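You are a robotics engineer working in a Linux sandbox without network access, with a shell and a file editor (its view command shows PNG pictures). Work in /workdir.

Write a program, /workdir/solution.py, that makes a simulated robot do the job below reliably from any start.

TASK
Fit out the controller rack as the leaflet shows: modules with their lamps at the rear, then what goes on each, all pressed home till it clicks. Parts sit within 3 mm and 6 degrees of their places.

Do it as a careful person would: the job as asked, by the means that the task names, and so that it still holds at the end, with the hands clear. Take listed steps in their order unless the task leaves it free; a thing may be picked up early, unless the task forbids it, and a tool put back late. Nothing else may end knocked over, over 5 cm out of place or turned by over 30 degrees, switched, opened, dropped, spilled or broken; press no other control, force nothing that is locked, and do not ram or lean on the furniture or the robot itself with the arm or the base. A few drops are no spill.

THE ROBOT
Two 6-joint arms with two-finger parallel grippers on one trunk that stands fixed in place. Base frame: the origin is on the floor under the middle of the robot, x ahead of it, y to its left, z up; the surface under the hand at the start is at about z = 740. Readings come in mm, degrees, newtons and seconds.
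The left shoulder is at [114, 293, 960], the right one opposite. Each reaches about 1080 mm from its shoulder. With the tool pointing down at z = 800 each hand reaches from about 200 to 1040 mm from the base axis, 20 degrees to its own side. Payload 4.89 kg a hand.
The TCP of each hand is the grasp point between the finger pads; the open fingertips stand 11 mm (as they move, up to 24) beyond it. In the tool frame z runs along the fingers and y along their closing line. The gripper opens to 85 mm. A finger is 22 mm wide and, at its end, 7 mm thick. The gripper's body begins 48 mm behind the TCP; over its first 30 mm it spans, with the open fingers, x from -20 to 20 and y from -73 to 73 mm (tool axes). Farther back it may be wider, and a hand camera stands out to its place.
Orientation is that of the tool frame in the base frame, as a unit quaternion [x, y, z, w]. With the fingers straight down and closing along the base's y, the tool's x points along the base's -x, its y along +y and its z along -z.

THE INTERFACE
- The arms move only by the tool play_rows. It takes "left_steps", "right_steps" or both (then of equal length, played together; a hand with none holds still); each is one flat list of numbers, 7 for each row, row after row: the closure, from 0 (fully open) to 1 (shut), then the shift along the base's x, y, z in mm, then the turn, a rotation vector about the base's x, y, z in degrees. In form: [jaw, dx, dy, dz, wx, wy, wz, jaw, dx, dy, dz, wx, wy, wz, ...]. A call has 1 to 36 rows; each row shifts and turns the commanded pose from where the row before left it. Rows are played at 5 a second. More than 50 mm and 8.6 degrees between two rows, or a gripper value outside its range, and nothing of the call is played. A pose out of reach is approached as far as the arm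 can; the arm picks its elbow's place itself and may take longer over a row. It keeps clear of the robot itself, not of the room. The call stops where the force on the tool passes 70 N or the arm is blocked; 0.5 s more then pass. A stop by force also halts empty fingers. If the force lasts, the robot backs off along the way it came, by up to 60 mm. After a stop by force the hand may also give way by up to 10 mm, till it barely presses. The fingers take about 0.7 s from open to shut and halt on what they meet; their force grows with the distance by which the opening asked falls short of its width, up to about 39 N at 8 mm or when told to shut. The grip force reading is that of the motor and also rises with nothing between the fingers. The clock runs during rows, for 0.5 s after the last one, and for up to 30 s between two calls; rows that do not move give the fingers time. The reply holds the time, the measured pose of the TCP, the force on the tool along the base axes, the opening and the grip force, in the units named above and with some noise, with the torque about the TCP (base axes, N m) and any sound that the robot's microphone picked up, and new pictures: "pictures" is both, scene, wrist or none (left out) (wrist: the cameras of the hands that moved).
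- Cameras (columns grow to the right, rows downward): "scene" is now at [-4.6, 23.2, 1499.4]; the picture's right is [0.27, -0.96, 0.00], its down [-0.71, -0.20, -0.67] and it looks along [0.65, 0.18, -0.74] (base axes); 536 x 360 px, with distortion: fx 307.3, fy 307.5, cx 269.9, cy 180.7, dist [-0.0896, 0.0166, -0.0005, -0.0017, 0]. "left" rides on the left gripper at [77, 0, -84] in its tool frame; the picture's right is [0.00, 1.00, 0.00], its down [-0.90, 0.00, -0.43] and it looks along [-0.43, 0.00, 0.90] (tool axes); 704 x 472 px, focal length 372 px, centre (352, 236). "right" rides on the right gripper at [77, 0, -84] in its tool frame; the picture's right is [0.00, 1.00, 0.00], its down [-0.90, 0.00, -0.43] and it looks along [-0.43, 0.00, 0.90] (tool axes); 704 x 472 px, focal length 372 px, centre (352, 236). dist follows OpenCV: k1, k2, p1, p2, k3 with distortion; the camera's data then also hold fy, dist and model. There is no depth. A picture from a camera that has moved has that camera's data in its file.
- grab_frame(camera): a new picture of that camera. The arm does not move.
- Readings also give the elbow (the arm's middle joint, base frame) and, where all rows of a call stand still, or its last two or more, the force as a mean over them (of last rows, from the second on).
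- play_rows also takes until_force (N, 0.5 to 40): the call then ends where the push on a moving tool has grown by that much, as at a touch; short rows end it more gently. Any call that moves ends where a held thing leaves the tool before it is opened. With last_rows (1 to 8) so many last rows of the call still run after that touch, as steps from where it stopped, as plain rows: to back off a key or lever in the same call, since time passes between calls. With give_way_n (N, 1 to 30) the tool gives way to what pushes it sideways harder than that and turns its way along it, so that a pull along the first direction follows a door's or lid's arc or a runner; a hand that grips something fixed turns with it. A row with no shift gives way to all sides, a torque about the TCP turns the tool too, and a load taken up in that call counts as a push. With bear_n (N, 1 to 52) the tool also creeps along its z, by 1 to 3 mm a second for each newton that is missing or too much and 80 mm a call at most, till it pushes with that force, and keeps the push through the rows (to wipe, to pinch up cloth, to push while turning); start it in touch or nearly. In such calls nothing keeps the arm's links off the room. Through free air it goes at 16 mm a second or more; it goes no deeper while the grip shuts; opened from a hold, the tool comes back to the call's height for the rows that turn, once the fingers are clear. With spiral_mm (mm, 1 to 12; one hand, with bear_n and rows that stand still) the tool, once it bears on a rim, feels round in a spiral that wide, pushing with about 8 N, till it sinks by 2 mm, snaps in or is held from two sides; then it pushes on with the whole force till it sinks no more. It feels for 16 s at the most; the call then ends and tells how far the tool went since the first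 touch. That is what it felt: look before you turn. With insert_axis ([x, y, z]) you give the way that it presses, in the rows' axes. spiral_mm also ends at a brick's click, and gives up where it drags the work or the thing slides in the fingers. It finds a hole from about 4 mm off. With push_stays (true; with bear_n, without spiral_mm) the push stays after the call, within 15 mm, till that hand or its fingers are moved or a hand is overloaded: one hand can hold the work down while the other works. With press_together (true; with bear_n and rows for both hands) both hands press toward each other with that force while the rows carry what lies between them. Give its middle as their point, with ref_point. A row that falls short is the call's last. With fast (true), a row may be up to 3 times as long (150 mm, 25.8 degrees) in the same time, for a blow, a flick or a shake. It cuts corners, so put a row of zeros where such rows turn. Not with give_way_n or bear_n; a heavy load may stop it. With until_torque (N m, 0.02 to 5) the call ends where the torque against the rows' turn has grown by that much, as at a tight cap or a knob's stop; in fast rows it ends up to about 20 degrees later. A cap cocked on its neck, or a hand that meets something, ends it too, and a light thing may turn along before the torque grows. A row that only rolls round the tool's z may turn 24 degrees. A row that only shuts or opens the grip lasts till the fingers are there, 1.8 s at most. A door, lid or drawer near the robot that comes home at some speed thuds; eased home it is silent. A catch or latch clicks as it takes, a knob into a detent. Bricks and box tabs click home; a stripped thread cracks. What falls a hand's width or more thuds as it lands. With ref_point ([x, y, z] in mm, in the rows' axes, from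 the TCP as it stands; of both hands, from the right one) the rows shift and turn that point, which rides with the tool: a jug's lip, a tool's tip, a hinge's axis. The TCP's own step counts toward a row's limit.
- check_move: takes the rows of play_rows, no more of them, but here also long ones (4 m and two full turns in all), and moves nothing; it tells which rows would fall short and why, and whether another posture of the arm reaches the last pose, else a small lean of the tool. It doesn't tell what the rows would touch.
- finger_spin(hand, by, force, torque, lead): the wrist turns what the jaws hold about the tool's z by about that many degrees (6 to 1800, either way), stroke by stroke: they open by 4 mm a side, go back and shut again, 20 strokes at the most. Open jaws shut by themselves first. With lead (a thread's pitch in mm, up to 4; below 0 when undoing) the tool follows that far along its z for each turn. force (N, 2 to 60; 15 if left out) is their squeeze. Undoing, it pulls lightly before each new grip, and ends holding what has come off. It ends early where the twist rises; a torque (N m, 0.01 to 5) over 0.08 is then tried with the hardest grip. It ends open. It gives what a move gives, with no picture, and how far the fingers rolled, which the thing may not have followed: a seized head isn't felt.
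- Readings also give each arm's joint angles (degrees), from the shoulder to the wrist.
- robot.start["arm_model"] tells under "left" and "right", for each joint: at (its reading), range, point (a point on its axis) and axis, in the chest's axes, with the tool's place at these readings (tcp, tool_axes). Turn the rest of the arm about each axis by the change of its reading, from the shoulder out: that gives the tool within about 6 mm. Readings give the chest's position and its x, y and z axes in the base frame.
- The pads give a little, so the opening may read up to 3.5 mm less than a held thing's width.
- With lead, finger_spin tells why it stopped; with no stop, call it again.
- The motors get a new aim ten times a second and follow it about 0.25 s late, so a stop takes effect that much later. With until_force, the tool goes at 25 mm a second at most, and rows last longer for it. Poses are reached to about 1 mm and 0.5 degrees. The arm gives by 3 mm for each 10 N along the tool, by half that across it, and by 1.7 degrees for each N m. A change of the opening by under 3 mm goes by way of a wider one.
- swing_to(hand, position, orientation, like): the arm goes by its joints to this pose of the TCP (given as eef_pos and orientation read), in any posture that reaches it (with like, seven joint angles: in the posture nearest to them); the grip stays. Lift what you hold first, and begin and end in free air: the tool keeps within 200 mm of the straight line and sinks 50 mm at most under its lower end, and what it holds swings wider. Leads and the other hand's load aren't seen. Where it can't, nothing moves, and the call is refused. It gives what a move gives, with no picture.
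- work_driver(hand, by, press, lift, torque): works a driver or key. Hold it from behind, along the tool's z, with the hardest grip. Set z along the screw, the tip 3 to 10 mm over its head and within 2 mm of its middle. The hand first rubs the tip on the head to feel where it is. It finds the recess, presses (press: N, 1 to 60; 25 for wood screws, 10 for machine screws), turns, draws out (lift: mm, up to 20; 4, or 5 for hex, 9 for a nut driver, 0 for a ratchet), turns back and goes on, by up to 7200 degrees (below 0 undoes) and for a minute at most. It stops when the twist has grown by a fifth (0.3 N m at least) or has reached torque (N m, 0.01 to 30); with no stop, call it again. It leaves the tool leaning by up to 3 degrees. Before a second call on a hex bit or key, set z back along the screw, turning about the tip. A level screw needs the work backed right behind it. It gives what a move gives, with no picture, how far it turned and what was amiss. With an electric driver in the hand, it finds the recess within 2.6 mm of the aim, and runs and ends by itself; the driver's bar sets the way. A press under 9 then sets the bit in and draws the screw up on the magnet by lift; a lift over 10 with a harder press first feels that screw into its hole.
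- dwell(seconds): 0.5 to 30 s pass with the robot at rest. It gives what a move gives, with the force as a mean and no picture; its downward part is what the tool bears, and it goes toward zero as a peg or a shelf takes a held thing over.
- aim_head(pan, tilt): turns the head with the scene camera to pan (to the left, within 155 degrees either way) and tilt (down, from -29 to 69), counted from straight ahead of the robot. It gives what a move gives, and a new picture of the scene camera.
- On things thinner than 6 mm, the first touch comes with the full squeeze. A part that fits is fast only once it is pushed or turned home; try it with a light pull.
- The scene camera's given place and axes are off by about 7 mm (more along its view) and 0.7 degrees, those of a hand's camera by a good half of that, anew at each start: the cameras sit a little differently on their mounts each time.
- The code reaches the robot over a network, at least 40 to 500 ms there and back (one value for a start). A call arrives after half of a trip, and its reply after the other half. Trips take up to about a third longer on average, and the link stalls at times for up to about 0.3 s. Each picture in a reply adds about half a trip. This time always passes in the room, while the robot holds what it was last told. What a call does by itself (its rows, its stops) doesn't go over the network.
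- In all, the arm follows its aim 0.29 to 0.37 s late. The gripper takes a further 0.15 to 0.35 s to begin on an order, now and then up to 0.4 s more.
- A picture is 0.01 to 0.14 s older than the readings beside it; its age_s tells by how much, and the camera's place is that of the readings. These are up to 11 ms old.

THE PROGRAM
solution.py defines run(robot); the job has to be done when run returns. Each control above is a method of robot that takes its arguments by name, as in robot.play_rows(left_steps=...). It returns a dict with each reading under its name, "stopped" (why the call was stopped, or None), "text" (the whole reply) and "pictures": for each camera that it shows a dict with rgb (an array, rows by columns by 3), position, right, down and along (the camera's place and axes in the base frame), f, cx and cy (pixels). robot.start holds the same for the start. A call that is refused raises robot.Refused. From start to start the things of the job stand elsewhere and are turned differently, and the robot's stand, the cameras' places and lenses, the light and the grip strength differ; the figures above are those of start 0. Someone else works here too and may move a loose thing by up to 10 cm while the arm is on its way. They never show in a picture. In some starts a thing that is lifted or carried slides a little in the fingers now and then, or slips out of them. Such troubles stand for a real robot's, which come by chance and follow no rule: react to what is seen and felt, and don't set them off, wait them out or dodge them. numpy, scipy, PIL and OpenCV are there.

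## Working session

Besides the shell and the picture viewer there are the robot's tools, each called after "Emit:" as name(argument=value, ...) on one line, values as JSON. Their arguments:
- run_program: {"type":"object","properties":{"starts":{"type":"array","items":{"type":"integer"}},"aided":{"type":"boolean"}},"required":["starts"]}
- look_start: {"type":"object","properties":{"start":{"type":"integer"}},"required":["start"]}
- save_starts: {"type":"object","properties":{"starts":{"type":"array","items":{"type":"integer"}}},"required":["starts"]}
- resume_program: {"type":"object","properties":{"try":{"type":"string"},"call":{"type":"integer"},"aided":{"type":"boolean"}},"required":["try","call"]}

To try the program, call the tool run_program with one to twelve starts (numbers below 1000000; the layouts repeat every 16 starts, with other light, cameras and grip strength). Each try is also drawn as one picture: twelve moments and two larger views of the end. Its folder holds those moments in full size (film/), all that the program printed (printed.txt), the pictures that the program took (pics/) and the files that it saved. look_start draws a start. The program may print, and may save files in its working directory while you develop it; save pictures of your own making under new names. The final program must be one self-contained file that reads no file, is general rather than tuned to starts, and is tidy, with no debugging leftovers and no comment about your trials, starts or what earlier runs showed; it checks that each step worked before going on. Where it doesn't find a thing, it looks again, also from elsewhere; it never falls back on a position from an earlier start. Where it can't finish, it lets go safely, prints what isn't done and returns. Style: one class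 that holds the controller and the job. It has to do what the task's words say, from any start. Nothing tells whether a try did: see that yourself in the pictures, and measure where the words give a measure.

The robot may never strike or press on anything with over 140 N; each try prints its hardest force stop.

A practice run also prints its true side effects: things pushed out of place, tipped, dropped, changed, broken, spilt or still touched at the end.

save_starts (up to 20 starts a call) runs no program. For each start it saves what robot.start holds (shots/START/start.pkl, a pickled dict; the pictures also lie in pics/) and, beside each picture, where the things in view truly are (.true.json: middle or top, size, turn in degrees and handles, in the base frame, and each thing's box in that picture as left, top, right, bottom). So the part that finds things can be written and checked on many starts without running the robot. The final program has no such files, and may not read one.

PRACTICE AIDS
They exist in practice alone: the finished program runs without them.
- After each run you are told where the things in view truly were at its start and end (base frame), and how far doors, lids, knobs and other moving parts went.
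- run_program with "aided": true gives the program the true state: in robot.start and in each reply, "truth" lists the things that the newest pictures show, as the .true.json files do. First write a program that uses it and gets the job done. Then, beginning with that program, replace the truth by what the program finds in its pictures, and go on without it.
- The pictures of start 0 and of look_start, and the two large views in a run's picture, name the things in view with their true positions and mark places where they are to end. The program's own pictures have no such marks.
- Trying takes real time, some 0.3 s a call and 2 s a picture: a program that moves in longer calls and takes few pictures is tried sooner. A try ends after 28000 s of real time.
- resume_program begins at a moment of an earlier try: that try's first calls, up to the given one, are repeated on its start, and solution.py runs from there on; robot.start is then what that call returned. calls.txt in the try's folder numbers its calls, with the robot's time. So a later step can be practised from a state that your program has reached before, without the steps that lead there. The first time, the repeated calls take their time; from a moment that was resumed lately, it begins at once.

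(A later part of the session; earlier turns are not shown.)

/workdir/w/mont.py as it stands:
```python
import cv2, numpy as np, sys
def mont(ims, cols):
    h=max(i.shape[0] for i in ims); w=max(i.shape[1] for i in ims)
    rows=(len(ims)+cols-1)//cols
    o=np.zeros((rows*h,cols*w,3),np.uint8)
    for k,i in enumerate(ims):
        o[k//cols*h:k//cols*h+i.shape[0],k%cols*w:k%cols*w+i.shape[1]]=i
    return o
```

```bash
cd /workdir; cat src/60_look.py
```

```text
    # ------------------------------------------------------------------ looking

    def obstacles(self, but=None):
        """The bench, the wall at its left end, the fixtures, the parts, and a layer where a missing part may stand."""
        (left, near), (right, far) = self.bench
        wall = block((left - 200, -1200, -700), (left + (20 if self.clutter is None else 0), far, 1200))
        boxes = placed([block((left, near, -80), (right, far, 0)), wall] + RACK, self.rack)
        boxes += placed(LEAFLET_STAND, self.leaflet) + placed([BOARD], self.board)
        if any(part is not but and not part.given_up for part in self.missing()):
            boxes.append(self.low_air())
        return boxes + self.part_boxes(but)

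    def low_air(self):
        return block((*self.bench[0], 0), (*self.bench[1], PART_HEIGHT), self.rack)

    def picture(self):
        picture = self.robot.grab_frame(camera=self.hand)["pictures"][self.hand]
        return self.view_of(self.hand, picture, self.width(self.hand))

    def rise(self):
        """Goes straight up till the fingers are above everything that may stand on the bench."""
        tool = self.tool(self.hand)
        lowest = min(apply(tool @ frame, CORNERS * half)[:, 2].min() for frame, half in gripper_boxes(self.width(self.hand)))
        if lowest < self.level + PART_HEIGHT + 12:
            self.move(self.hand, [pose((self.level + PART_HEIGHT + 15 - lowest) * Z) @ tool])

    def look_at(self, point, distance, heading, slant, hands=SIDE, part=None):
        """A view of a point, as near as may be to the heading and the slant from straight down; None if there is none."""
        headings, slants, extras = np.array(list(product(range(-180, 180, 15), (0, 13, 26, 38, 50), (0, 40, 100)))).T
        axes = turn(Z, heading + headings) @ turn(Y, CAMERA_SLANT - slants) @ DOWN
        eyes = point - (distance + extras)[:, None] * (axes @ CAMERA_AXES[:, 2])
        tools = pose(eyes - axes @ CAMERA_PLACE, axes)
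        costs = np.abs(headings) / 2 + np.abs(slants - slant) + extras / 3
        if part is not None:
            spots, screens = apply(part.frame, 0.8 * CORNERS * part.half), self.screens(part)
            costs += [150 * hidden(eye, spots, screens).mean() for eye in eyes]
        choices = []
        for hand in hands:
            boxes = self.obstacles() + [self.low_air()] + self.parked_arm(hand)
            room = self.gaps(hand, tools, gripper_boxes(FULL_OPENING), boxes)
            choices += [(cost + 25 * (hand != self.hand) + 25 * (hand == "right"), index, hand)
                        for index, cost in enumerate(costs) if room[index] > 12]
        for _, index, hand in sorted(choices)[:4]:
            self.use(hand)
            self.rise()
            if self.width(hand) < FULL_OPENING - 3:
                self.set_fingers(hand, FULL_OPENING)
            if self.travel(hand, tools[index], boxes=self.obstacles() + [self.low_air()]):
                return self.picture()
        return None

    def views_of(self, wishes, **options):
        views = [self.look_at(*wish, **options) for wish in wishes]
        return [view for view in views if view is not None]

    def on_rack(self, ahead, left, up=0):
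        return apply(self.rack, [[-left, ahead, up]])[0]

    def find_rack(self):
        """Looks over the bench from high up till the rack shows, and maps what stands round it."""
        views = [self.view_of(camera, picture) for camera, picture in self.robot.start["pictures"].items()]
        self.move("left", [self.parking("left")])
        for ahead, left in product((540, 400, 680), (-100, -380, 0)):
            self.move("right", [pose([ahead, left, self.level + 320], DOWN)])
            view = self.picture()
            seen = rack_in(view, self.level)
            if seen is not None:
                self.rack, self.heading = seen.rack, np.degrees(np.arctan2(seen.rack[1, 1], seen.rack[0, 1]))
                self.overview = [view, self.view_of("scene", self.robot.aim_head(pan=20, tilt=45)["pictures"]["scene"])]
                self.overview += [view for view in views if view.camera == "scene"]
                self.map_bench(self.overview)
                return True
        return False

    def calibrate_hand(self, hand):
        """Views the contact pads from several sides, till the rack and the hand's camera are both pinned down."""
        views, sightings = [], []
        for turned in (0, 25):
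            views += self.views_of([(self.on_rack(10, left, SLOT_FLOOR), distance, self.heading + heading + turned, slant)
                                    for left, distance, heading, slant in RACK_VIEWS], hands=[hand])
            sightings = [(view, rack_in(view, self.level)) for view in views]
            sightings = [sighting for sighting in sightings if sighting[1] is not None]
            if len(sightings) >= 5 and self.calibrate(hand, sightings):
                break
        self.overview += views
        for view in self.overview:
            self.mounted(view)
        return hand in self.racks

    def survey(self, twist=0):
        """Looks for the missing parts: round the last trouble, then all over the bench, then from other sides."""
        first = self.clutter is None
        rounds = [[(self.on_rack(ahead, left), 330, self.heading + heading + turned + twist, slant + steeper)
                   for ahead, left, heading, slant in spots]
                  for spots, turned, steeper in [(PARTS_SIDE, 0, 0), (PARTS_SIDE, 100, 20), (OTHER_SIDE, 0, 0)]]
        if self.trouble is not None:
            spot = np.array([*self.trouble[:2], self.level + 25])
            rounds.insert(0, [(spot, 300, self.heading + heading + twist, slant)
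                              for heading, slant in [(60, 38), (0, 13), (-70, 38)]])
        views = []
        for wishes in rounds:
            views += self.views_of(wishes)
            if first:
                self.map_bench(views + self.overview)
            self.review(views)
            self.detect(views)
            if all(part.given_up for part in self.missing()):
                break
        for part in self.parts:
            part.given_up = part.frame is None and not part.held
        if first:
            self.map_clutter(views + [view for view in self.overview if view.camera in SIDE])

    def examine(self, part):
        """Views a part closely till it is clear how it lies; False if it or a neighbour isn't where it was."""
        views, place = [], part.frame[:3, 3]
        face = part.frame[:3, :3] @ part.marks[0][1]
        facing = np.degrees(np.arctan2(face[1], face[0])) if abs(face[2]) < 0.7 else self.heading + 20
        facing = self.heading + wrapped(2 * (facing - self.heading)) / 2
        aside = -1 if facing > self.heading else 1
        for heading, slant in [(0, 50), (70 * aside, 26), (180, 50), (-70 * aside, 38), (25, 38), (125 * aside, 50)]:
            views += self.views_of([(place, 200 + part.half[2], facing + heading, slant)], part=part)
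            if len(views) >= 2:
                if not self.review(views):
                    return False
                if not self.adopt(part, self.fit_part(part, views, place, part.frame)):
                    self.lose(part, place)
                    return False
                if part.oriented:
                    break
        return True

    def lamp_offset(self, module, views):
        """How far a seated module's lamps are from their place, in the rack's axes; None if they don't show."""
        spots = [[x, LAMP_Y + y, module.half[2]] for y in (0, -4.5, 4.5) for x in (-5, 0, 5)]

        def score(frames):
            cues = [sample(view.cues["lamp"], project(view, apply(self.rack @ frames, spots))) for view in views]
            return np.min([cue[:, :3].mean(1) - cue[:, 3:].mean(1) for cue in cues], 0) + \
                np.mean([cue[:, :3].min(1) for cue in cues], 0)

        starts = pose(list(product(range(-12, 13), range(-8, 9), range(-1, 10)))) @ module.seat
        best = climb(score, starts[np.argsort(-score(starts))[:4]], (0.6, 0.6, 1, 0, 0, 0), 8)[0]
        return best[:3, 3] - module.seat[:3, 3] if score(best[None])[0] > 0.6 else None

    def top_offset(self, part, views):
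        """How far what is seated on a module is from its place, in the rack's axes; None if it doesn't show."""
        screens = self.screens(part)
        starts = self.rack @ pose(part.module.offset + np.outer((0, 5), Z)) @ part.seat
        frame, support = max((snapped(part.boxes, start, views, screens, (1, 1, 3, 3, 3, 2)) for start in starts),
                             key=lambda fit: fit[1] - 0.05 * part.clicked * fit[0][2, 3])
        there = support > 0.45 and self.fill(part, frame, views)[0] > 0.25
        return (inverse(self.rack) @ frame - part.seat)[:3, 3] if there else None

    def inspect(self):
        """Measures how the parts in the rack sit; those that show in neither of two pairs of views count as lost."""
        unseen = [part for part in self.parts if part.seated]
        for heading, left in [(0, 70), (40, 50)]:
            views = self.views_of([(self.on_rack(15, side * left, 90), 235, self.heading + heading, 13)
                                   for side in (-1, 1)], hands=[self.hand])
            for part in unseen if len(views) == 2 else []:
                offset = self.lamp_offset(part, views) if part.is_module else self.top_offset(part, views)
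                if offset is not None:
                    part.offset, part.frame = offset, self.rack @ pose(offset) @ part.seat
                    unseen = [other for other in unseen if other is not part]
            if not unseen:
                break
        for part in unseen:
            self.lose(part)
```

```bash
cd /workdir; cat src/70_plan.py
```

```text
    # ------------------------------------------------------------------ planning

    def seats(self, part, hand):
        """The part's seat as this hand has measured it; the small parts fit either way round."""
        if part.is_module:
            return self.racks[hand] @ part.seat[None]
        return self.racks[hand] @ pose(part.module.offset * (0.8, 0.5, 0)) @ part.seat @ pose(axes=turn(Z, [0, 180]))

    def surroundings(self, hand, part, place):
        """The obstacles to working on a part at a place, with the clutter near it."""
        away = length((self.clutter - place)[:, :2])
        cells = self.clutter[(away < 80) & (point_gaps(self.clutter, [(part.frame, part.half)])[:, 0] > 6)]
        clutter = [(pose(cell + 5 * Z), np.array([3.5, 3.5, 6])) for cell in cells]
        return self.obstacles(part) + clutter + self.parked_arm(hand)

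    def access(self, hand, part, frames, chosen, boxes, plays=(8, 4.5, 2.5), rise=45):
        """The cost of reaching in with each chosen grasp to the part at each frame, and the best opening for it.

        The arm must also reach the grasp when it is higher by rise.
        """
        tools = (frames[:, None] @ part.grasps.tools[chosen]).reshape(-1, 4, 4)
        widths = np.tile(part.grasps.widths[chosen], len(frames))
        tilts = angle_to(tools[:, :3, 2], -Z)
        costs, openings = np.full(len(tools), np.inf), np.zeros(len(tools))
        for width in np.unique(widths):
            which = np.nonzero((widths == width) & (tilts < 63))[0]
            corners = np.concatenate([apply(frame, CORNERS * half) for frame, half in gripper_boxes(width)])
            which = which[(tools[which, 2, :3] @ corners.T).min(1, initial=0) + tools[which, 2, 3] > self.level + 0.8]
            for up, back in [(0, 0), (0, APPROACH), (rise, 0)]:
                which = which[self.arm_gaps(hand, pose(up * Z) @ tools[which] @ pose(-back * Z), boxes) > 0]
            shut = box_gaps(tools[which], gripper_boxes(width), boxes, 6.0, 0.8)
            which, shut = which[shut > 0.8], shut[shut > 0.8]
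            for play in plays:
                opening = min(width + 2 * play, FULL_OPENING)
                room = np.minimum(shut, box_gaps(tools[which], swept_boxes(opening), boxes, 6.0, 0.8))
                cost = 2 / np.maximum(room, 0.01) + 4 / play + (tilts[which] / 35) ** 2
                cost += (tools[which, :3, :3] * part.bias).sum((1, 2))
                better = (room > 0.8) & (cost < costs[which])
                costs[which[better]], openings[which[better]] = cost[better], opening
        return costs.reshape(len(frames), -1), openings.reshape(len(frames), -1)

    def best_move(self, hand, part, chosen, picks, targets, home=False):
        """The cheapest grasp and target among those given, as a plan; its cost is infinite if none will do."""
        usable = np.isfinite(picks[0][0])
        chosen, costs, openings = chosen[usable], picks[0][0][usable], picks[1][0][usable]
        if not len(chosen):
            return Record(cost=np.inf)
        boxes = self.surroundings(hand, part, targets[0, :3, 3])
        drops, releases = self.access(hand, part, targets, chosen, boxes, (5, 2.5), hover_height(part, home) + 22)
        totals = drops + costs + part.grasps.costs[chosen] + 0.7 * (hand != self.hand)
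        target, grasp = np.unravel_index(totals.argmin(), totals.shape)
        return Record(cost=totals.min(), hand=hand, part=part, target=targets[target], grasp=part.grasps.tools[chosen[grasp]],
                      axis=part.grasps.axes[chosen[grasp]], width=part.grasps.widths[chosen[grasp]],
                      opening=openings[grasp], release=releases[target, grasp], home=home)

    def plan_fitting(self, part, frame):
        """How to take the part from this frame straight to its seat, or None."""
        askew = angle_to(part.grasps.tools[:, :3, 2], -Z)
        chosen, plans = np.nonzero((askew < 31) & (part.grasps.costs < 4.5))[0], []
        for hand in self.racks:
            picks = self.access(hand, part, frame[None], chosen, self.surroundings(hand, part, frame[:3, 3]))
            plans.append(self.best_move(hand, part, chosen, picks, self.seats(part, hand), home=True))
        plan = min(plans, key=lambda plan: plan.cost, default=Record(cost=np.inf))
        return plan if np.isfinite(plan.cost) else None

    def free_spots(self, part, count=5):
        """Bare places on the bench with room all round, the roomiest and nearest to the rack's front first."""
        boxes = self.part_boxes(part) + placed(RACK, self.rack) + placed(LEAFLET_STAND, self.leaflet)
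        spots = self.bare[self.on_bench(self.bare, 85)]
        room = point_gaps(spots, boxes + placed([BOARD], self.board)).min(1)
        ring = cKDTree(self.bare).query_ball_point(spots, 45, return_length=True)
        costs = length(spots - self.on_rack(-130, 100) - 150 * part.bias[0]) - 5 * np.minimum(room, 95)
        costs[(room < 45) | (ring < 0.9 * ring.max())] = np.inf
        for _ in range(count):
            if np.isfinite(costs.min()):
                yield spots[costs.argmin()]
                costs[length(spots - spots[costs.argmin()]) < 70] = np.inf

    def plan_setting_down(self, part, frame, stances, leads_on=None, spots=4):
        """How to take the part from this frame to the open bench, to rest in one of the stances; None if no way does.

        leads_on tells whether there is a plan for going on from a frame.
        """
        chosen, picks = np.arange(len(part.grasps.tools)), {}
        for hand in self.racks:
            costs, openings = self.access(hand, part, frame[None], chosen, self.surroundings(hand, part, frame[:3, 3]))
            order = np.argsort(costs[0] + part.grasps.costs)
            few = order[pick_first(np.round(part.grasps.tools[order, :3, :3].reshape(-1, 9), 2) + 0.0, 8)]
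            picks[hand] = few, (costs[:, few], openings[:, few])
        for spot in self.free_spots(part, spots):
            plans = []
            for hand, stance, yaws in product(self.racks, stances, np.arange(0, 360, 30).reshape(6, 2)):
                height = np.abs(stance[2]) @ part.half + SOCKET_DEPTH * (part.is_module and stance[2, 2] < -0.5)
                plans.append(self.best_move(hand, part, *picks[hand], pose(spot + height * Z, turn(Z, yaws) @ stance)))
            for plan in sorted(plans, key=lambda plan: plan.cost)[:8]:
                if np.isfinite(plan.cost) and (leads_on is None or leads_on(plan.target)):
                    return plan
        return None

    def plan_for(self, part):
        """The first of up to three moves that end in the part's seat; failing that, a move into the open."""
        def fitting(frame):
            return self.plan_fitting(part, frame)

        def standing_up(frame, spots=2):
            return self.plan_setting_down(part, frame, STANCES[:1], fitting, spots)

        as_it_is = STANCES[[np.argmax(STANCES[:, 2] @ part.frame[2, :3])]]
        if not part.oriented and (part.is_module or part.tries < 3):
            return self.plan_setting_down(part, part.frame, as_it_is)
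        plan = fitting(part.frame)
        if plan is None or plan.cost > 8:
            plan = standing_up(part.frame, 4) or plan
        if plan is None and part.frame[2, 2] < 0.8:
            flat = STANCES[1:5][np.abs(STANCES[1:5, 2]) @ part.half < part.half.min() + 5]
            plan = self.plan_setting_down(part, part.frame, flat, standing_up, 2)
        return plan

    def plan(self, part):
        """The next move toward seating a part: its own, or that of a neighbour which is in the way; None if stuck."""
        def gap(other, places):
            return box_gaps(places, part.boxes, placed(other.boxes, other.frame), 70.0).min()

        chute = self.rack @ part.seat @ pose(np.outer([0, 30, 60], Z))
        others = [other for other in self.loose() if other is not part]
        in_the_way = [other for other in others if gap(other, chute) < 3]
        if not in_the_way:
            plan = self.plan_for(part)
            if plan is not None:
                return plan
            places = np.array([part.frame, chute[0]])
            in_the_way = sorted([other for other in others if gap(other, places) < 70], key=lambda at: gap(at, places))
            in_the_way.append(part)
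        for other, stances in product(in_the_way, (STANCES[:1], STANCES[1:])):
            plan = self.plan_setting_down(other, other.frame, stances)
            if plan is not None:
                return plan
        return None
```

```bash
cd /workdir; cat src/80_act.py; cat src/99_dev.py
```

```text
    # ------------------------------------------------------------------ handling

    def holds(self, plan):
        return -4.5 < self.width(plan.hand) - plan.width < 2.5

    def shift(self, *changes):
        """Plays plain shifts with the hand in use."""
        return self.play(self.hand, [[*change, 0, 0, 0] for change in changes])

    def lift(self, height):
        return self.move(self.hand, [pose(height * Z) @ self.tool(self.hand)])

    def touch_down(self, distance, step):
        """Sinks till the tool meets something."""
        self.play(self.hand, [[0, 0, -step, 0, 0, 0]] * int(distance / step + 1), until_force=3)

    def ease(self):
        """Takes the push off the tool."""
        self.shift(max(self.force()[2] - 2, 0) * GIVE_PER_NEWTON * Z)

    def yielding(self):
        """A level step that gives way to what pushes the tool sideways."""
        force = self.force() * (1, 1, 0)
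        return np.clip(force / 6, -0.8, 0.8) * (np.abs(force) > 2)

    def settle(self, goal, within):
        """Makes up for the arm's slack till the tool is within so many mm of the goal; False if it was stopped."""
        for _ in range(3):
            miss = difference(self.tool(self.hand), goal)
            if length(miss * (1, 1, 0.4, 0.8, 0.8, 1)) > within and not self.play(self.hand, [miss], until_force=6):
                return False
        return True

    def line_up(self, goal):
        """Comes down on the goal from straight above; False if it was stopped."""
        over = pose(max(self.tool(self.hand)[2, 3] - goal[2, 3], 0) * Z) @ goal
        return self.move(self.hand, [over]) and self.move(self.hand, [goal], until_force=6) and self.settle(goal, 0.55)

    def withdraw(self, opening):
        """Opens the fingers, backs off along them and rises."""
        self.set_fingers(self.hand, opening)
        self.move(self.hand, [self.tool(self.hand) @ pose(-APPROACH * Z)])
        self.rise()

    def confirm(self, part, view):
        """Checks in a close view that the part is still where it was measured, and refines that."""
        if not self.review([view]):
            return False
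        frame, support = self.rested(part, part.frame, [view], 1.0) or \
            snapped(part.boxes, part.frame, [view], self.screens(part), (0.3,) * 6)
        moved = difference(part.frame, frame)
        part.frame = nudged(part.frame, moved * (0.6, 0.6, 1, 1, 1, 0.6))
        return support > 0.45 and length(moved[:2]) < 3

    def pick(self, plan):
        """Takes hold of the part; False, with the hand empty and clear, if that fails."""
        hand, part = plan.hand, plan.part
        self.use(hand)
        self.set_fingers(hand, plan.opening)
        if not self.travel(hand, part.frame @ plan.grasp @ pose(-APPROACH * Z)):
            return False
        view = self.picture()
        if not self.confirm(part, view):
            return False
        tool = self.tool(hand) @ inverse(view.tool) @ part.frame @ plan.grasp
        if self.move(hand, [tool @ pose(-APPROACH * Z), tool], until_force=7):
            self.settle(tool, 1.2)
        if length(difference(self.tool(hand), tool)[:3]) < 3:
            self.set_fingers(hand, 0)
            if self.holds(plan):
                plan.origin, plan.view, aimed = part.frame, self.picture(), inverse(plan.grasp)
                miss = difference(aimed, inverse(plan.view.tool) @ part.frame)
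                plan.grip = plan.seen = plan.first_grip = nudged(aimed, miss * (1, 0, 1, 0, 1, 0))
                part.frame, part.held, self.carrying = None, True, plan
                return True
        self.withdraw(plan.opening)
        self.lose(part)
        return False

    def check_grip(self, plan):
        """Measures how the part sits in the fingers now; False if that can't be made out."""
        view = self.picture()
        grip, match = slid(plan.part, plan.first_grip, plan.view, view)
        if match > 0.4:
            plan.grip = grip
        plan.seen = inverse(self.tool(plan.hand)) @ view.tool @ plan.grip
        return match > 0.4 and self.holds(plan)

    def bring(self, plan, height):
        """Carries the part, with room for it to slide, till it hangs this high over its target."""
        load = placed(plan.part.boxes, plan.grip) + placed(plan.part.boxes, pose(8 * Z) @ plan.grip)
        return self.travel(plan.hand, pose(height * Z) @ plan.target @ inverse(plan.grip), load) and self.holds(plan)

    def above_target(self, plan):
        return (self.tool(plan.hand) @ plan.seen)[2, 3] - plan.target[2, 3]

    def insert(self, plan):
        """Lines the held part up with its seat and presses it home, aiming to each side if it doesn't go in."""
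        for aim in 1.5 * np.array([0 * X, 0 * X, X, -X, Y, -Y]):
            if not self.check_grip(plan):
                return False
            if self.line_up(plan.target @ pose(aim + (plan.part.depth + 2) * Z) @ inverse(plan.seen)) and self.press(plan):
                return self.holds(plan)
            self.ease()
            if not self.holds(plan):
                return False
            self.lift(5)
        return False

    def press(self, plan):
        """Presses the held part till it clicks or the fingers slip on it; False if it stays on the rim of its seat."""
        part, clicks, feeling = plan.part, self.clicks, list(np.diff(FEELING, axis=0))
        self.shift(*[(part.depth / 2 - 2 - self.above_target(plan)) / 4 * Z] * 4)
        for _ in range(24):
            push, above = self.force()[2], self.above_target(plan)
            if self.clicks > clicks or push > 28 or above < -1.5 or not self.holds(plan):
                break
            if above < part.depth - 2.4 or push < (12 if part.is_module else 3.5):
                self.shift(self.yielding() - 2.2 * Z)
            elif feeling:
                x, y, yaw = feeling.pop(0) / 2
                self.play(self.hand, [[x, y, 0, 0, 0, yaw]] * 2)
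            else:
                return False
        part.clicked = self.clicks > clicks
        return True

    def set_down(self, plan):
        """Stands the held part on the bench."""
        if self.check_grip(plan) and self.line_up(pose(2 * Z) @ plan.target @ inverse(plan.seen)):
            self.touch_down(6, 1)
        return self.holds(plan) and self.above_target(plan) < 2.5

    def put_away(self, plan):
        """Stands a part that couldn't be delivered on a free spot or where it came from, and lets go."""
        part, frame = plan.part, self.tool(plan.hand) @ plan.grip
        height = np.abs(frame[2, :3]) @ part.half
        for plan.target in [pose(spot + height * Z, frame[:3, :3]) for spot in self.free_spots(part)] + [plan.origin]:
            if not self.holds(plan) or self.bring(plan, 20):
                break
        if self.holds(plan):
            self.touch_down(120, 2.5)
            self.withdraw(min(plan.width + 12, FULL_OPENING))
        self.carrying = None
        self.lose(part, self.tool(plan.hand)[:3, 3])
        self.rise()

    def transfer(self, plan):
        """Takes a part to the plan's target; False if it didn't get there."""
        part = plan.part
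        if not self.pick(plan):
            return False
        deliver = self.insert if plan.home else self.set_down
        if not (self.lift(22) and self.bring(plan, hover_height(part, plan.home)) and deliver(plan)):
            self.put_away(plan)
            return False
        self.ease()
        part.frame, part.seated, part.held, self.carrying = plan.target, plan.home, False, None
        self.withdraw(plan.release)
        return True

    def press_on(self, part):
        """Presses on a seated part with the shut fingertips, drawing it upright; False if it isn't then home."""
        crown = part.seat[:3, 3] + ((0, SOCKET_Y, SOCKET_DEPTH) if part.is_module else 0) + part.half[2] * Z
        lengthwise = part.boxes[-1][1][0] > part.boxes[-1][1][1]
        yaws = np.array([0, 180, 90, 270]) + 90 * (lengthwise == part.is_module)
        for hand, yaw in product(sorted(self.racks, key=lambda hand: hand != self.hand), yaws):
            goal = self.racks[hand] @ pose(crown + (tip_reach(0) + 3) * Z, turn(Z, yaw) @ DOWN)
            start = pose(self.rack[:3, :3] @ part.offset) @ goal
            tools = pose(np.outer((0, 25), Z)) @ start
            if self.gaps(hand, tools, gripper_boxes(0), self.obstacles() + self.parked_arm(hand)).min() > 1:
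                break
        else:
            return False
        self.use(hand)
        self.set_fingers(hand, 0)
        if not (self.travel(hand, tools[1]) and self.line_up(start)):
            self.lift(25)
            return False
        upright = False
        for _ in range(26):
            push, miss = self.force()[2], difference(self.tool(hand), goal)
            if push > 23 or miss[2] > 7:
                break
            upright = upright or push > 4 and length(miss[:2]) < 1.2
            self.shift([*np.clip(miss[:2], -1.5, 1.5), -0.6] if push > 4 and not upright else self.yielding() - 2.5 * Z)
        self.ease()
        self.lift(30)
        return push > 23 and miss[2] > 0.5

    # ------------------------------------------------------------------ the job

    def sits_well(self, part):
        return part.clicked and part.offset[2] < 3 and length(part.offset[:2]) < 2

    def secure(self):
        """Checks all that is in the rack, and presses again on whatever hasn't clicked, stands proud or leans.

        A part that stays loose in spite of that is to be fitted anew.
        """
        for presses_left in (3, 2, 1, 0):
            self.inspect()
            stacks = [[part for part in self.parts if part.seated and (part is module or part.module is module)]
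                      for module in self.parts if module.is_module and module.seated]
            amiss = [stack for stack in stacks if not all(map(self.sits_well, stack))]
            if not amiss or any(not part.given_up for part in self.missing()):
                return
            for stack in amiss:
                if not presses_left:
                    stack[-1].seated = stack[-1].clicked
                elif self.press_on(stack[-1]):
                    for part in stack:
                        part.clicked = True

    def lies_in_seat(self, part):
        misses = difference(part.frame, self.seats(part, self.hand))
        return part.oriented and any(length(miss[:2]) < 4 and -miss[2] < part.depth - 1.5 and length(miss[3:]) < 10
                                     for miss in misses)

    def advance(self, part):
        """Makes one move toward seating a part; False if it came to nothing."""
        part.given_up = False
        if any(not other.given_up for other in self.missing()):
            self.survey(twist=35 * (part.tries - 1))
        if part.frame is None:
            part.tries += 3
            return False
        if not self.examine(part):
            return False
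        if self.lies_in_seat(part):
            part.seated = True
        else:
            plan = self.plan(part)
            if plan is not None and plan.part is not part:
                plan = self.plan(part) if self.examine(plan.part) else None
            if plan is None or not self.transfer(plan):
                return False
        if part.seated:
            self.secure()
        return True

    def next_part(self):
        due = [part for part in self.parts if not part.seated and (part.is_module or part.module.seated)]
        return next((part for part in due if part.tries < MOST_TRIES), None)

    def work(self):
        if not self.find_rack() or not any([self.calibrate_hand("right"), self.calibrate_hand("left")]):
            return
        self.survey()
        while (part := self.next_part()) is not None:
            part.tries += 1
            if not self.advance(part) and part.tries > 1:
                part.bias = self.random.normal(0, 0.4, (3, 3))

    def finish(self):
        """Lets go of whatever is still held, takes the hands clear and tells what isn't done."""
        if self.carrying is not None:
            self.put_away(self.carrying)
        if self.bench is not None:
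            self.rise()
            self.travel(self.hand, self.parking(self.hand))
        for part in self.parts:
            if not (part.seated and self.sits_well(part)):
                print(f"Not done: the {part.name} is not home in its place.")


def run(robot):
    job = Job(robot)
    try:
        job.work()
    except robot.Refused as refusal:
        print(f"The robot refused a move: {refusal}")
    finally:
        job.finish()


# ---------------- development only
import pickle, time, traceback
RACK0 = [0, 0, 0]
class Proxy:
    def __init__(self, robot):
        self._r, self.start, self.Refused = robot, robot.start, robot.Refused
        self.log, self.truth, self.clock = [], robot.start.get('truth', []), 0.0
        self.pics = 0
        RACK0[:] = ([t['centre'] for t in self.truth if t['name'] == 'controller rack'] + [[0, 0, 0]])[0]
    def __getattr__(self, name):
        def call(**kw):
            r = getattr(self._r, name)(**kw)
            keep = {k: v for k, v in r.items() if k != 'pictures'}
            keep['pictures'] = {c: dict({k: v for k, v in p.items() if k != 'rgb'}, sum=int(p['rgb'].sum())) for c, p in r.get('pictures', {}).items()}
            self.log.append((name, kw, keep)); self.pics += len(keep['pictures'])
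            if r.get('pictures'):
                self.truth = r.get('truth', [])
                RACK0[:] = ([t['centre'] for t in self.truth if t['name'] == 'controller rack'] + [RACK0])[0]
            self.clock = r.get('clock', self.clock)
            heard = [l for l in r['text'].splitlines() if l.startswith('heard')]
            if r.get('stopped') or heard:
                h = 'left' if 'left_steps' in kw else 'right'
                say('   !', {k: v for k, v in kw.items() if 'steps' not in k}, (r.get('stopped') or '').split(': ')[-1][:40], heard, r.get(h + '_eef_pos'), r.get(h + '_force'), r.get(h + '_grip_width'))
            return r
        return call
LINES = []
def say(*a):
    LINES.append('%6.1f c%d p%d ' % (PROXY.clock, len(PROXY.log), PROXY.pics) + ' '.join(map(str, a)))
    if LOUD: print(LINES[-1], flush=True)
LOUD = False
def rr(a, n=1): return np.round(a, n).tolist()
def yaw_of(F): return np.degrees(np.arctan2(F[1, 0], F[0, 0]))
def where(p, F):
    if F is None: return p.name + ' none'
    c = F[:3, 3] + (3 * F[:3, 2] if p.is_module else 0)
    out = '%s %s yaw %.0f tilt %.0f' % (p.name, rr(c, 0), yaw_of(F), angle_to(F[:3, 2], Z))
    T = [t for t in PROXY.truth if t['name'] == p.name]
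    if T:
        t = min(T, key=lambda t: length(c - t['centre'])); dy = wrapped(yaw_of(F) - t['yaw'])
        out += ' | err %s dyaw %.1f true tilt %s' % (rr(c - t['centre']), dy if p.is_module else wrapped(2 * dy) / 2, t['tilt'])
    return out
def trace(name, after):
    inner = getattr(Job, name)
    def outer(self, *a, **k):
        t = time.process_time(); r = inner(self, *a, **k); after(self, r, time.process_time() - t, *a, **k); return r
    setattr(Job, name, outer)
def show_plan(p):
    if p is None: return 'NONE'
    return '%s %s %s cost %.1f w %.0f open %.0f rel %.0f askew %.0f tilt %.0f/%.0f at %s target %s' % (p.part.name, p.hand, 'HOME' if p.home else 'bench', p.cost, p.width, p.opening, p.release,
        angle_to(p.grasp[:3, 2], -Z), angle_to((p.part.frame @ p.grasp)[:3, 2], -Z), angle_to((p.target @ p.grasp)[:3, 2], -Z), rr(p.grasp[:3, 3] + tip_reach(p.width) * p.grasp[:3, 2], 0), rr(p.target[:3, 3], 0))
trace('calibrate', lambda j, r, t, h, s: say('calib', h, r, len(s), rr(j.rack[:3, 3]), '%.2f' % yaw_of(j.rack), rr(j.mounts[h])))
trace('adopt', lambda j, r, t, p, f: say('  fit', where(p, f.frame), 'q %.2f ev %.2f' % (f.quality, f.evidence)))
trace('survey', lambda j, r, t, **k: say('surveyed t %.0f' % t, [p.name for p in j.missing()]))
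trace('lose', lambda j, r, t, p, *a: say('LOST', p.name, rr(j.trouble, 0)))
trace('plan', lambda j, r, t, p: say('plan t %.1f' % t, show_plan(r)))
trace('confirm', lambda j, r, t, p, v: say('  confirm', r, where(p, p.frame), 'sup %.2f' % LAST['snapped'][1]))
trace('pick', lambda j, r, t, p: say('  pick', r, 'w %.1f' % j.width(p.hand), 'gf', j.reply[p.hand + '_grasp_force'], r and (rr(difference(inverse(p.grasp), p.grip)), where(p.part, p.view.tool @ p.grip))))
trace('check_grip', lambda j, r, t, p: say('  grip', r, 't %.1f match %.2f' % (t, LAST['slid'][1]), rr(difference(p.first_grip, p.grip)[[0, 2, 4]]), where(p.part, j.tool(p.hand) @ p.seen)))
trace('line_up', lambda j, r, t, g: say('  line', r, rr(difference(g, j.tool(j.hand)), 1)))
trace('shift', lambda j, r, t, *c: say('    shift', rr(np.sum(c, 0)), 'F', rr(j.force()), 'at', rr((j.tool(j.hand) @ j.carrying.seen - j.carrying.target)[:3, 3] if j.carrying else j.tool(j.hand)[:3, 3])))
trace('play', lambda j, r, t, h, c, **k: len(c) == 2 and j.carrying and abs(c[0][5]) + abs(c[0][0]) + abs(c[0][1]) > 0 and list(c[0]) == list(c[1]) and say('    feel', rr(c[0]), 'F', rr(j.force()), 'at', rr((j.tool(h) @ j.carrying.seen - j.carrying.target)[:3, 3])))
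trace('press', lambda j, r, t, p: say('  press', r and p.part.clicked, 'above %.1f' % j.above_target(p)))
trace('press_on', lambda j, r, t, p: say('PRESS_ON', p.name, r))
def show_rack(j):
    out = []
    for p in j.parts:
        if p.seated:
            T = [t for t in PROXY.truth if t['name'] == p.name]; c = (j.rack @ p.seat)[:3, 3] + 3 * Z * p.is_module
            t = min(T, key=lambda t: length(c - t['centre'])) if T else None
            out.append('%s%s%s' % (p.name[:3], rr(p.offset), '' if t is None else '/%.1f,%.1f,%d,%d' % (RACK0[1] - p.seat[0, 3] - t['centre'][1], t['centre'][0] - RACK0[0] - p.seat[1, 3], t['centre'][2] - (798 if p.is_module else 837), t['tilt'])))
    return ' '.join(out).replace(', ', ',')
trace('inspect', lambda j, r, t: say('  rack t %.1f' % t, show_rack(j)))
trace('travel', lambda j, r, t, h, g, *a, **k: r or say('  TRAVEL FAILED', h, rr(g[:3, 3], 0), rr(difference(j.tool(h), g))))
trace('look_at', lambda j, r, t, *a, **k: r or say('  NO VIEW', rr(a[0], 0), rr(a[1:], 0)))
trace('transfer', lambda j, r, t, p: say('transfer', p.part.name, r, 'SEATED' if p.part.seated else ''))
LAST = {}
def keep(name):
    inner = globals()[name]
    def outer(*a, **k):
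        LAST[name] = inner(*a, **k); return LAST[name]
    globals()[name] = outer
keep('slid'); keep('snapped')
def capped(j, inner=Job.next_part):
    return inner(j) if PROXY.clock < CAP else say('CAPPED')
Job.next_part = capped
CAP = 1500
core_run = run
def run(robot):
    global PROXY
    PROXY = Proxy(robot)
    try:
        core_run(PROXY)
    except Exception:
        say(traceback.format_exc()); print(LINES[-1][-600:])
    finally:
        open('trace.txt', 'w').write('\n'.join(LINES) + '\n')
        start = {k: v for k, v in robot.start.items()}
        pickle.dump(dict(start=start, log=PROXY.log), open('log.pkl', 'wb'))
    print('cpu %.0f pics %d' % (time.process_time(), PROXY.pics))
```

```bash
cd /workdir; cat w/replay.py; cat w/rl.py; cat w/tv.py; for s in 4 5 6 7 8 9 10 11 15; do echo == $s; cat runs/013_start$s/printed.txt | tail -8; done; cat runs/013_start14/calls.txt | tail -12
```

```text
"""replay.py RUN N... : replays a run offline with its own solution.py and pickles the job's state before call N+1"""
import sys,os,pickle,inspect; sys.path.insert(0,'/workdir/w')
import rl
run=sys.argv[1]; marks=set(map(int,sys.argv[2:])); D=rl.load_run(run)
G={'__name__':'sol'}; exec(compile(open(f'/workdir/runs/{run}/solution.py').read(),'sol','exec'),G)
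class Done(BaseException): pass
class Fake:
    start=D['start']; n=0
    class Refused(Exception): pass
    def __getattr__(self,name):
        def call(**kw):
            if self.n in marks:
                loc={}
                for f in inspect.stack()[::-1]:
                    loc.update({k:v for k,v in f.frame.f_locals.items() if k in('plan','part','views','view')})
                st={k:v for k,v in job.__dict__.items() if k not in('robot','overview')}
                for v in loc.get('views',[]): v.__dict__.pop('cells',None)
                pickle.dump((st,loc),open(f'/tmp/{run}_{self.n}.pkl','wb')); print('saved',self.n,flush=True)
                if self.n==max(marks): raise Done
            n,k,r=D['log'][self.n]; self.n+=1
            assert n==name,(self.n,n,name)
            r=dict(r); r['pictures']={c:dict(p,rgb=rl.rgb_of(p)) for c,p in r['pictures'].items()}
            return r
        return call
G['PROXY']=G['Proxy'](Fake()); job=G['Job'](G['PROXY'])
try: job.work()
except Done: pass
import sys,time,pickle,glob,os; sys.path.insert(0,'/workdir/w')
exec(compile(open('/workdir/w/core.py').read(),'/workdir/w/core.py','exec'))
from mont import mont
def load_run(run):
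    D=pickle.load(open(f'/workdir/runs/{run}/log.pkl','rb')); pics=[]
    for i,(n,k,r) in enumerate(D['log']):
        for c,p in r['pictures'].items():
            p['file']=f'/workdir/runs/{run}/pics/{i+1:03d}_{c}.png'; p['call']=i+1; p['cam']=c; p['truth']=r.get('truth'); pics.append(p)
    files=[f for f in sorted(glob.glob(f'/workdir/runs/{run}/pics/*.png'),key=lambda f:int(os.path.basename(f).split('_')[0])) if not os.path.basename(f).startswith('000')]
    assert len(files)==len(pics),(len(files),len(pics))
    for p,f in zip(pics,files): p['file']=f
    D['pics']=pics
    return D
def rgb_of(p):
    im=cv2.imread(p['file'])[...,::-1].copy(); assert int(im.sum())==p['sum'],p['file']; return im
def draw(v,boxes,col=(255,255,255),im=None):
    im=np.clip(v.rgb,0,255).astype(np.uint8) if im is None else im
    for F,h in boxes:
        uv=np.clip(project(v,apply(F,CORNERS*h)),-3000,3000)
        for a,b in EDGES: cv2.line(im,tuple((uv[a]*16).astype(int)),tuple((uv[b]*16).astype(int)),col,1,cv2.LINE_AA,4)
    return im
def state(run,n):
    st,loc=pickle.load(open(f'/tmp/{run}_{n}.pkl','rb')); j=Job(Record(start=pickle.load(open(f'/workdir/runs/{run}/log.pkl','rb'))['start']))
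    j.__dict__.update(st); j.hues=Job(j.robot).hues; return j,Record(**loc)
"""tv.py RUN [from to] : condensed trace"""
import sys,re
f=open(f'/workdir/runs/{sys.argv[1]}/trace.txt').read().splitlines()
a,b=(float(sys.argv[2]),float(sys.argv[3])) if len(sys.argv)>3 else (0,1e9)
full=len(sys.argv)>4
def short(l):
    l=re.sub(r'(\d)\.0\b',r'\1',l); l=l.replace(', ',',').replace('-0,','0,').replace('-0]','0]')
    for x,y in (('terminal block','TB'),(' module',''),('memory cartridge','cart'),('power connector','conn'),('true tilt','tt'),('heard: ',''),('until_force','uf')): l=l.replace(x,y)
    return re.sub(' +',' ',l).strip()
for l in f:
    m=re.match(r'\s*([\d.]+) c',l)
    if not m: print(l[:150]); continue
    if not a<=float(m.group(1))<=b: continue
    s=short(l)
    if ' rack t' in s:
        items=re.findall(r'(\w{3})\[([^\]]*)\](?:/(\S+))?',s); out=[]
        for n,o,t in items:
            o=list(map(float,o.split(','))); tt=list(map(float,t.split(','))) if t else [0]*4
            if (o[0]**2+o[1]**2)**.5>1.7 or o[2]>1.7 or abs(tt[0])>1.5 or tt[2]>0 or tt[3]>1: out.append(f'{n}{o}/{t}'.replace(' ',''))
        if out or full: print(' '.join(s.split()[:3]),'rack',*out)
        continue
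    if not full:
        if re.search(r' (fit|shift|line True|confirm True|pick True|press True|grip True) ',s) or "'snap'" in s or "{'uf': 3}" in s or 'SEATED' in s: continue
        if ' plan t' in s: s=re.sub(r' (open|rel) \d+| at \S+| t [\d.]+','',s)
    print(s[:200])
== 4
cpu 132 pics 106
== 5
cpu 177 pics 137
== 6
cpu 161 pics 122
== 7
Not done: the memory cartridge is not home in its place.
cpu 191 pics 143
== 8
cpu 203 pics 106
== 9
Not done: the input module is not home in its place.
Not done: the terminal block is not home in its place.
Not done: the terminal block is not home in its place.
Not done: the memory cartridge is not home in its place.
Not done: the power connector is not home in its place.
cpu 211 pics 130
== 10
cpu 154 pics 125
== 11
cpu 139 pics 106
== 15
cpu 157 pics 118
34 84.9 s play_rows
35 85.8 s grab_frame
36 90.0 s play_rows
37 91.0 s grab_frame
38 95.5 s play_rows
39 96.4 s grab_frame
40 100.6 s play_rows
41 101.5 s grab_frame
42 115.1 s play_rows
43 116.2 s grab_frame
44 120.8 s play_rows
45 121.8 s grab_frame
```

```bash
cd /workdir; python w/tv.py 013_start7 | cut -c1-230 | head -220
```

```text
48.1 c16 p8 calib right True 6 [645,-134.8,739] -90.06 [-3.1,-2.4,5.7,0,-0.3,0,1.3]
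81.8 c29 p14 calib left True 6 [645.2,-134.6,739.9] -89.95 [2.7,0.2,6.1,0.4,-0.1,0.1,0.3]
164.8 c45 p22 surveyed t 39 []
204.2 c49 p24 plan power left HOME cost 3.2 w 44 askew 0 tilt 0/0 target [645,-48,795]
284.3 c81 p31 plan processor left HOME cost 3.2 w 56 askew 0 tilt 0/0 target [645,-102,795]
385.4 c116 p39 plan input left bench cost 4.1 w 56 askew 90 tilt 0/0 target [467,-143,751]
422.6 c124 p41 ! {} the held thing left the tool; the comman ['thud'] [466.1,-140.2,799.3] [-0.4,0.7,-0.1] 0
422.6 c124 p41 TRAVEL FAILED left [468,-143,790] [2.1,-2.5,-9.5,0,-0.4,-0.2]
422.6 c124 p41 LOST input [466,-140,799]
424.9 c125 p41 transfer input False
450.2 c133 p44 surveyed t 2 []
461 c137 p46 plan input right bench cost 9 w 56 askew 60 tilt 30/60 target [467,-143,771]
519.4 c157 p49 transfer input True
538.9 c163 p51 plan input left HOME cost 3.5 w 56 askew 0 tilt 0/0 target [645,-146,795]
621.1 c195 p58 plan output left HOME cost 3.6 w 56 askew 15 tilt 15/15 target [645,-175,795]
644.2 c203 p60 TRAVEL FAILED left [645,-179,890] [-46.4,-508.3,74.5,-0.4,0,-160.9]
663.8 c208 p60 LOST output [475,-128,855]
663.8 c208 p60 transfer output False
684.9 c215 p63 surveyed t 2 []
697.4 c219 p65 plan output left HOME cost 3.6 w 56 askew 15 tilt 15/15 target [645,-175,795]
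785.8 c251 p72 plan analogue left HOME cost 3.6 w 56 askew 0 tilt 0/0 target [645,-204,795]
869.3 c284 p79 plan counter left HOME cost 3.7 w 56 askew 0 tilt 0/0 target [645,-233,795]
953 c316 p86 plan TB left HOME cost 3.4 w 12 askew 0 tilt 0/0 target [640,-146,837]
1017.7 c340 p91 rack inp[0.2,0.1,2.0]/0.4,0,0,0
1029.3 c344 p93 plan TB left HOME cost 4.4 w 34 askew 0 tilt 0/0 target [640,-175,837]
1101.9 c370 p100 plan TB left HOME cost 4.4 w 34 askew 0 tilt 0/0 target [640,-204,837]
1172.9 c396 p107 plan TB left HOME cost 4.4 w 34 askew 0 tilt 0/0 target [640,-233,837]
1250.8 c426 p114 plan NONE
1264.4 c430 p116 plan NONE
1277.9 c434 p118 plan NONE
1291.3 c438 p120 plan NONE
1304.5 c442 p122 plan NONE
1321.1 c447 p124 plan NONE
1336.5 c452 p126 plan NONE
1350.3 c456 p128 plan NONE
1364.1 c460 p130 plan NONE
1377.4 c464 p132 plan NONE
1391.1 c468 p134 plan NONE
1404.7 c472 p136 plan NONE
1420.3 c476 p138 plan conn left HOME cost 3.6 w 14 askew 0 tilt 0/0 target [640,-48,837]
1484.7 c499 p143 rack cou[-0.5,-0.4,2.1]/0,0,0,0
```

```bash
cd /workdir; python w/tv.py 013_start7 620 665 full | cut -c1-230; echo; python w/tv.py 013_start7 1225 1300 full | cut -c1-230; echo ======; python w/tv.py 013_start9 | cut -c1-230
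```

```text
621.1 c195 p58 fit output [690,326,782] yaw 71 tilt 0 | err [0.2,0.5,-0.1] dyaw -0.2 tt 0 q 0.98 ev 1.79
621.1 c195 p58 plan t 0.5 output left HOME cost 3.6 w 56 open 72 rel 66 askew 15 tilt 15/15 at [-1,0,-4] target [645,-175,795]
630.2 c198 p59 confirm True output [690,325,782] yaw 71 tilt 0 | err [0.1,0.1,-0.1] dyaw -0 tt 0 sup 0.96
640.8 c202 p60 pick True w 55.9 gf 28.4 ([-0.3,0,-0.2,0,0,0],'output [690,325,782] yaw 71 tilt 0 | err [0.2,0,-0.1] dyaw -0.1 tt 0')
644.2 c203 p60 TRAVEL FAILED left [645,-179,890] [-46.4,-508.3,74.5,-0.4,0,-160.9]
657.1 c205 p60 ! {'uf': 3} the force on the tool changed by as much [] [469.8,-140,785.1] [1,-0.1,0.5] 55.9
663.8 c208 p60 LOST output [475,-128,855]
663.8 c208 p60 transfer output False

1227 c417 p110 transfer TB True SEATED
1238.1 c422 p112 rack
1250.8 c426 p114 fit cart [740,357,745] yaw -122 tilt 90 | err [0.1,0.2,-0.1] dyaw -0.1 tt 90 q 0.95 ev 0.78
1250.8 c426 p114 plan t 1.2 NONE
1264.4 c430 p116 fit cart [740,357,745] yaw 58 tilt 90 | err [0,0.4,-0.1] dyaw -0.4 tt 90 q 0.92 ev 0.89
1264.4 c430 p116 plan t 1.2 NONE
1277.9 c434 p118 fit cart [740,357,745] yaw -122 tilt 90 | err [-0.2,0.3,-0.1] dyaw -0.1 tt 90 q 0.95 ev 0.80
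1277.9 c434 p118 plan t 1.1 NONE
1291.3 c438 p120 fit cart [740,357,745] yaw 58 tilt 90 | err [0,0.3,-0.1] dyaw -0.5 tt 90 q 0.89 ev 0.92
1291.3 c438 p120 plan t 1.2 NONE
======
47.7 c16 p8 calib right True 6 [745.2,-134.4,739.3] -89.93 [1,1.2,0.2,0.1,-0.3,-0.5,2.2]
79.7 c29 p14 calib left True 6 [745.4,-134.2,739.7] -90.00 [1.3,1.1,6.4,-0.3,0.2,0,-1.1]
101.1 c45 p22 surveyed t 46 []
111.2 c49 p24 plan power left HOME cost 3.2 w 44 askew 0 tilt 0/0 target [745,-47,795]
200.1 c82 p31 plan processor left HOME cost 4.3 w 56 askew 0 tilt 0/0 target [745,-102,795]
283.9 c115 p38 plan input right HOME cost 4.2 w 56 askew 0 tilt 0/0 target [745,-146,794]
372.9 c147 p45 plan output right HOME cost 4.3 w 56 askew 15 tilt 15/15 target [745,-175,794]
402.6 c156 p47 TRAVEL FAILED right [745,-179,891] [100.7,-508.9,73.7,0.3,0.2,77]
419.8 c161 p47 LOST output [565,-59,855]
419.8 c161 p47 transfer output False
439.8 c168 p50 surveyed t 2 []
452 c172 p52 plan output right HOME cost 4.3 w 56 askew 15 tilt 15/15 target [745,-175,794]
542 c206 p59 plan analogue right HOME cost 4.3 w 56 askew 0 tilt 0/0 target [745,-204,794]
630.9 c239 p66 plan counter left bench cost 3.3 w 22 askew 0 tilt 0/0 target [583,-54,771]
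653.4 c247 p68 TRAVEL FAILED left [583,-54,812] [-357.3,-291.5,0.5,0.1,0,-12.9]
653.4 c247 p68 TRAVEL FAILED left [583,-54,810] [-357.3,-291.4,-1.4,0,0,0]
653.4 c247 p68 TRAVEL FAILED left [583,-126,810] [-357.3,-363.4,-1.4,0,0,0]
653.4 c247 p68 TRAVEL FAILED left [583,-198,810] [-357.3,-435.4,-1.4,0,0,0]
653.4 c247 p68 TRAVEL FAILED left [583,-270,810] [-357.3,-507.4,-1.4,0,0,0]
653.4 c247 p68 TRAVEL FAILED left [615,-342,810] [-325.3,-579.4,-1.4,0,0,0]
684.7 c252 p68 LOST counter [937,238,857]
684.7 c252 p68 transfer counter False
703.4 c259 p71 surveyed t 2 []
716.3 c263 p73 plan counter left bench cost 3.3 w 22 askew 0 tilt 0/0 target [583,-54,771]
738.8 c270 p75 TRAVEL FAILED left [583,-54,813] [-356.6,-291.8,0.6,0,0.1,-12.7]
738.8 c270 p75 TRAVEL FAILED left [583,-54,811] [-356.7,-291.8,-1.4,0,0,0]
738.8 c270 p75 TRAVEL FAILED left [583,-126,811] [-356.7,-363.8,-1.4,0,0,0]
738.8 c270 p75 TRAVEL FAILED left [583,-198,811] [-356.7,-435.8,-1.4,0,0,0]
738.8 c270 p75 TRAVEL FAILED left [583,-270,811] [-356.6,-507.8,-1.4,0,0,0]
738.8 c270 p75 TRAVEL FAILED left [615,-342,811] [-324.6,-579.8,-1.4,0,0,0]
767.5 c275 p75 LOST counter [937,238,857]
767.5 c275 p75 transfer counter False
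788.4 c282 p78 surveyed t 2 []
800.5 c286 p80 plan counter left bench cost 3.5 w 22 askew 0 tilt 0/0 target [583,-54,771]
824.1 c294 p82 TRAVEL FAILED left [584,-54,810] [-354.7,-290.8,1.8,-0.2,0.3,76.8]
824.1 c294 p82 TRAVEL FAILED left [583,-54,808] [-354.9,-290.9,-0.1,0,0,0]
824.1 c294 p82 TRAVEL FAILED left [583,-126,808] [-354.9,-362.9,-0.1,0,0,0]
824.1 c294 p82 TRAVEL FAILED left [583,-198,808] [-354.9,-434.9,-0.1,0,0,0]
824.1 c294 p82 TRAVEL FAILED left [583,-270,808] [-354.9,-506.9,-0.1,0,0,0]
824.1 c294 p82 TRAVEL FAILED left [615,-342,808] [-322.8,-578.9,-0.1,0,0,0]
848.2 c299 p82 LOST counter [939,238,858]
848.2 c299 p82 transfer counter False
851.6 c300 p82 TRAVEL FAILED left [949,235,958] [10.5,-2.8,99.8,10.3,-11,-118.2]
851.6 c300 p82 TRAVEL FAILED left [948,232,958] [9.4,-5.4,99.8,9.2,-12.9,-133.1]
874.6 c306 p85 surveyed t 6 []
885.9 c310 p87 plan counter left bench cost 1.2 w 22 askew 0 tilt 0/0 target [559,-70,771]
911.4 c320 p89 TRAVEL FAILED left [560,-70,810] [-377.8,-306.8,1.3,0.3,0.2,-43.5]
911.4 c320 p89 TRAVEL FAILED left [559,-70,809] [-378.1,-306.7,-0.6,0,0,0]
911.4 c320 p89 TRAVEL FAILED left [559,-142,809] [-378.1,-378.7,-0.6,0,0,0]
911.4 c320 p89 TRAVEL FAILED left [559,-214,809] [-378.1,-450.7,-0.6,0,0,0]
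911.4 c320 p89 TRAVEL FAILED left [559,-286,809] [-378.1,-522.7,-0.6,0,0,0]
911.4 c320 p89 TRAVEL FAILED left [615,-22,809] [-322.1,-258.7,-0.6,0,0,0]
938.1 c325 p89 LOST counter [937,238,858]
938.1 c325 p89 transfer counter False
962.8 c333 p92 surveyed t 2 []
975.5 c337 p94 plan counter left bench cost 2.8 w 22 askew 15 tilt 15/15 target [583,-54,771]
1027.9 c357 p97 transfer counter True
1040.2 c362 p99 plan counter right HOME cost 3.7 w 56 askew 15 tilt 15/15 target [745,-232,794]
1134.8 c397 p106 plan TB left HOME cost 3.4 w 12 askew 0 tilt 0/0 target [740,-146,837]
1188.9 c420 p111 rack inp[0.6,2.5,-1.6]/0.4,0,0,0
1220.7 c436 p111 PRESS_ON TB True
1230.3 c441 p113 rack inp[0.7,2.3,-1.3]/0.4,0,0,0 cou[0.0,-1.0,1.8]/0,0,0,1
1264.8 c458 p113 PRESS_ON TB True
1274.3 c463 p115 rack inp[1.2,3.0,-2.3]/0.4,0,0,0
1309 c480 p115 PRESS_ON TB True
1318.2 c485 p117 rack inp[0.8,2.5,-1.6]/0.4,0,0,0
1329.3 c489 p119 plan TB left HOME cost 5.1 w 34 askew 15 tilt 15/15 target [741,-175,837]
1388.6 c511 p124 rack inp[1.0,3.1,-2.4]/0.4,0,0,0
1422.7 c528 p124 PRESS_ON TB True
1432.2 c533 p126 rack inp[1.1,2.0,-1.3]/0.4,0,0,0 cou[0.1,-1.1,2.0]/0,0,0,1
1463.7 c548 p126 PRESS_ON TB True
1473.4 c553 p128 rack inp[0.8,2.7,-2.1]/0.4,0,0,0 cou[-0.1,-1.3,2.0]/0,0,0,1
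1506 c569 p128 PRESS_ON TB True
1515.4 c574 p130 rack inp[0.6,2.7,-2.2]/0.4,0,0,0
1515.4 c574 p130 CAPPED
```

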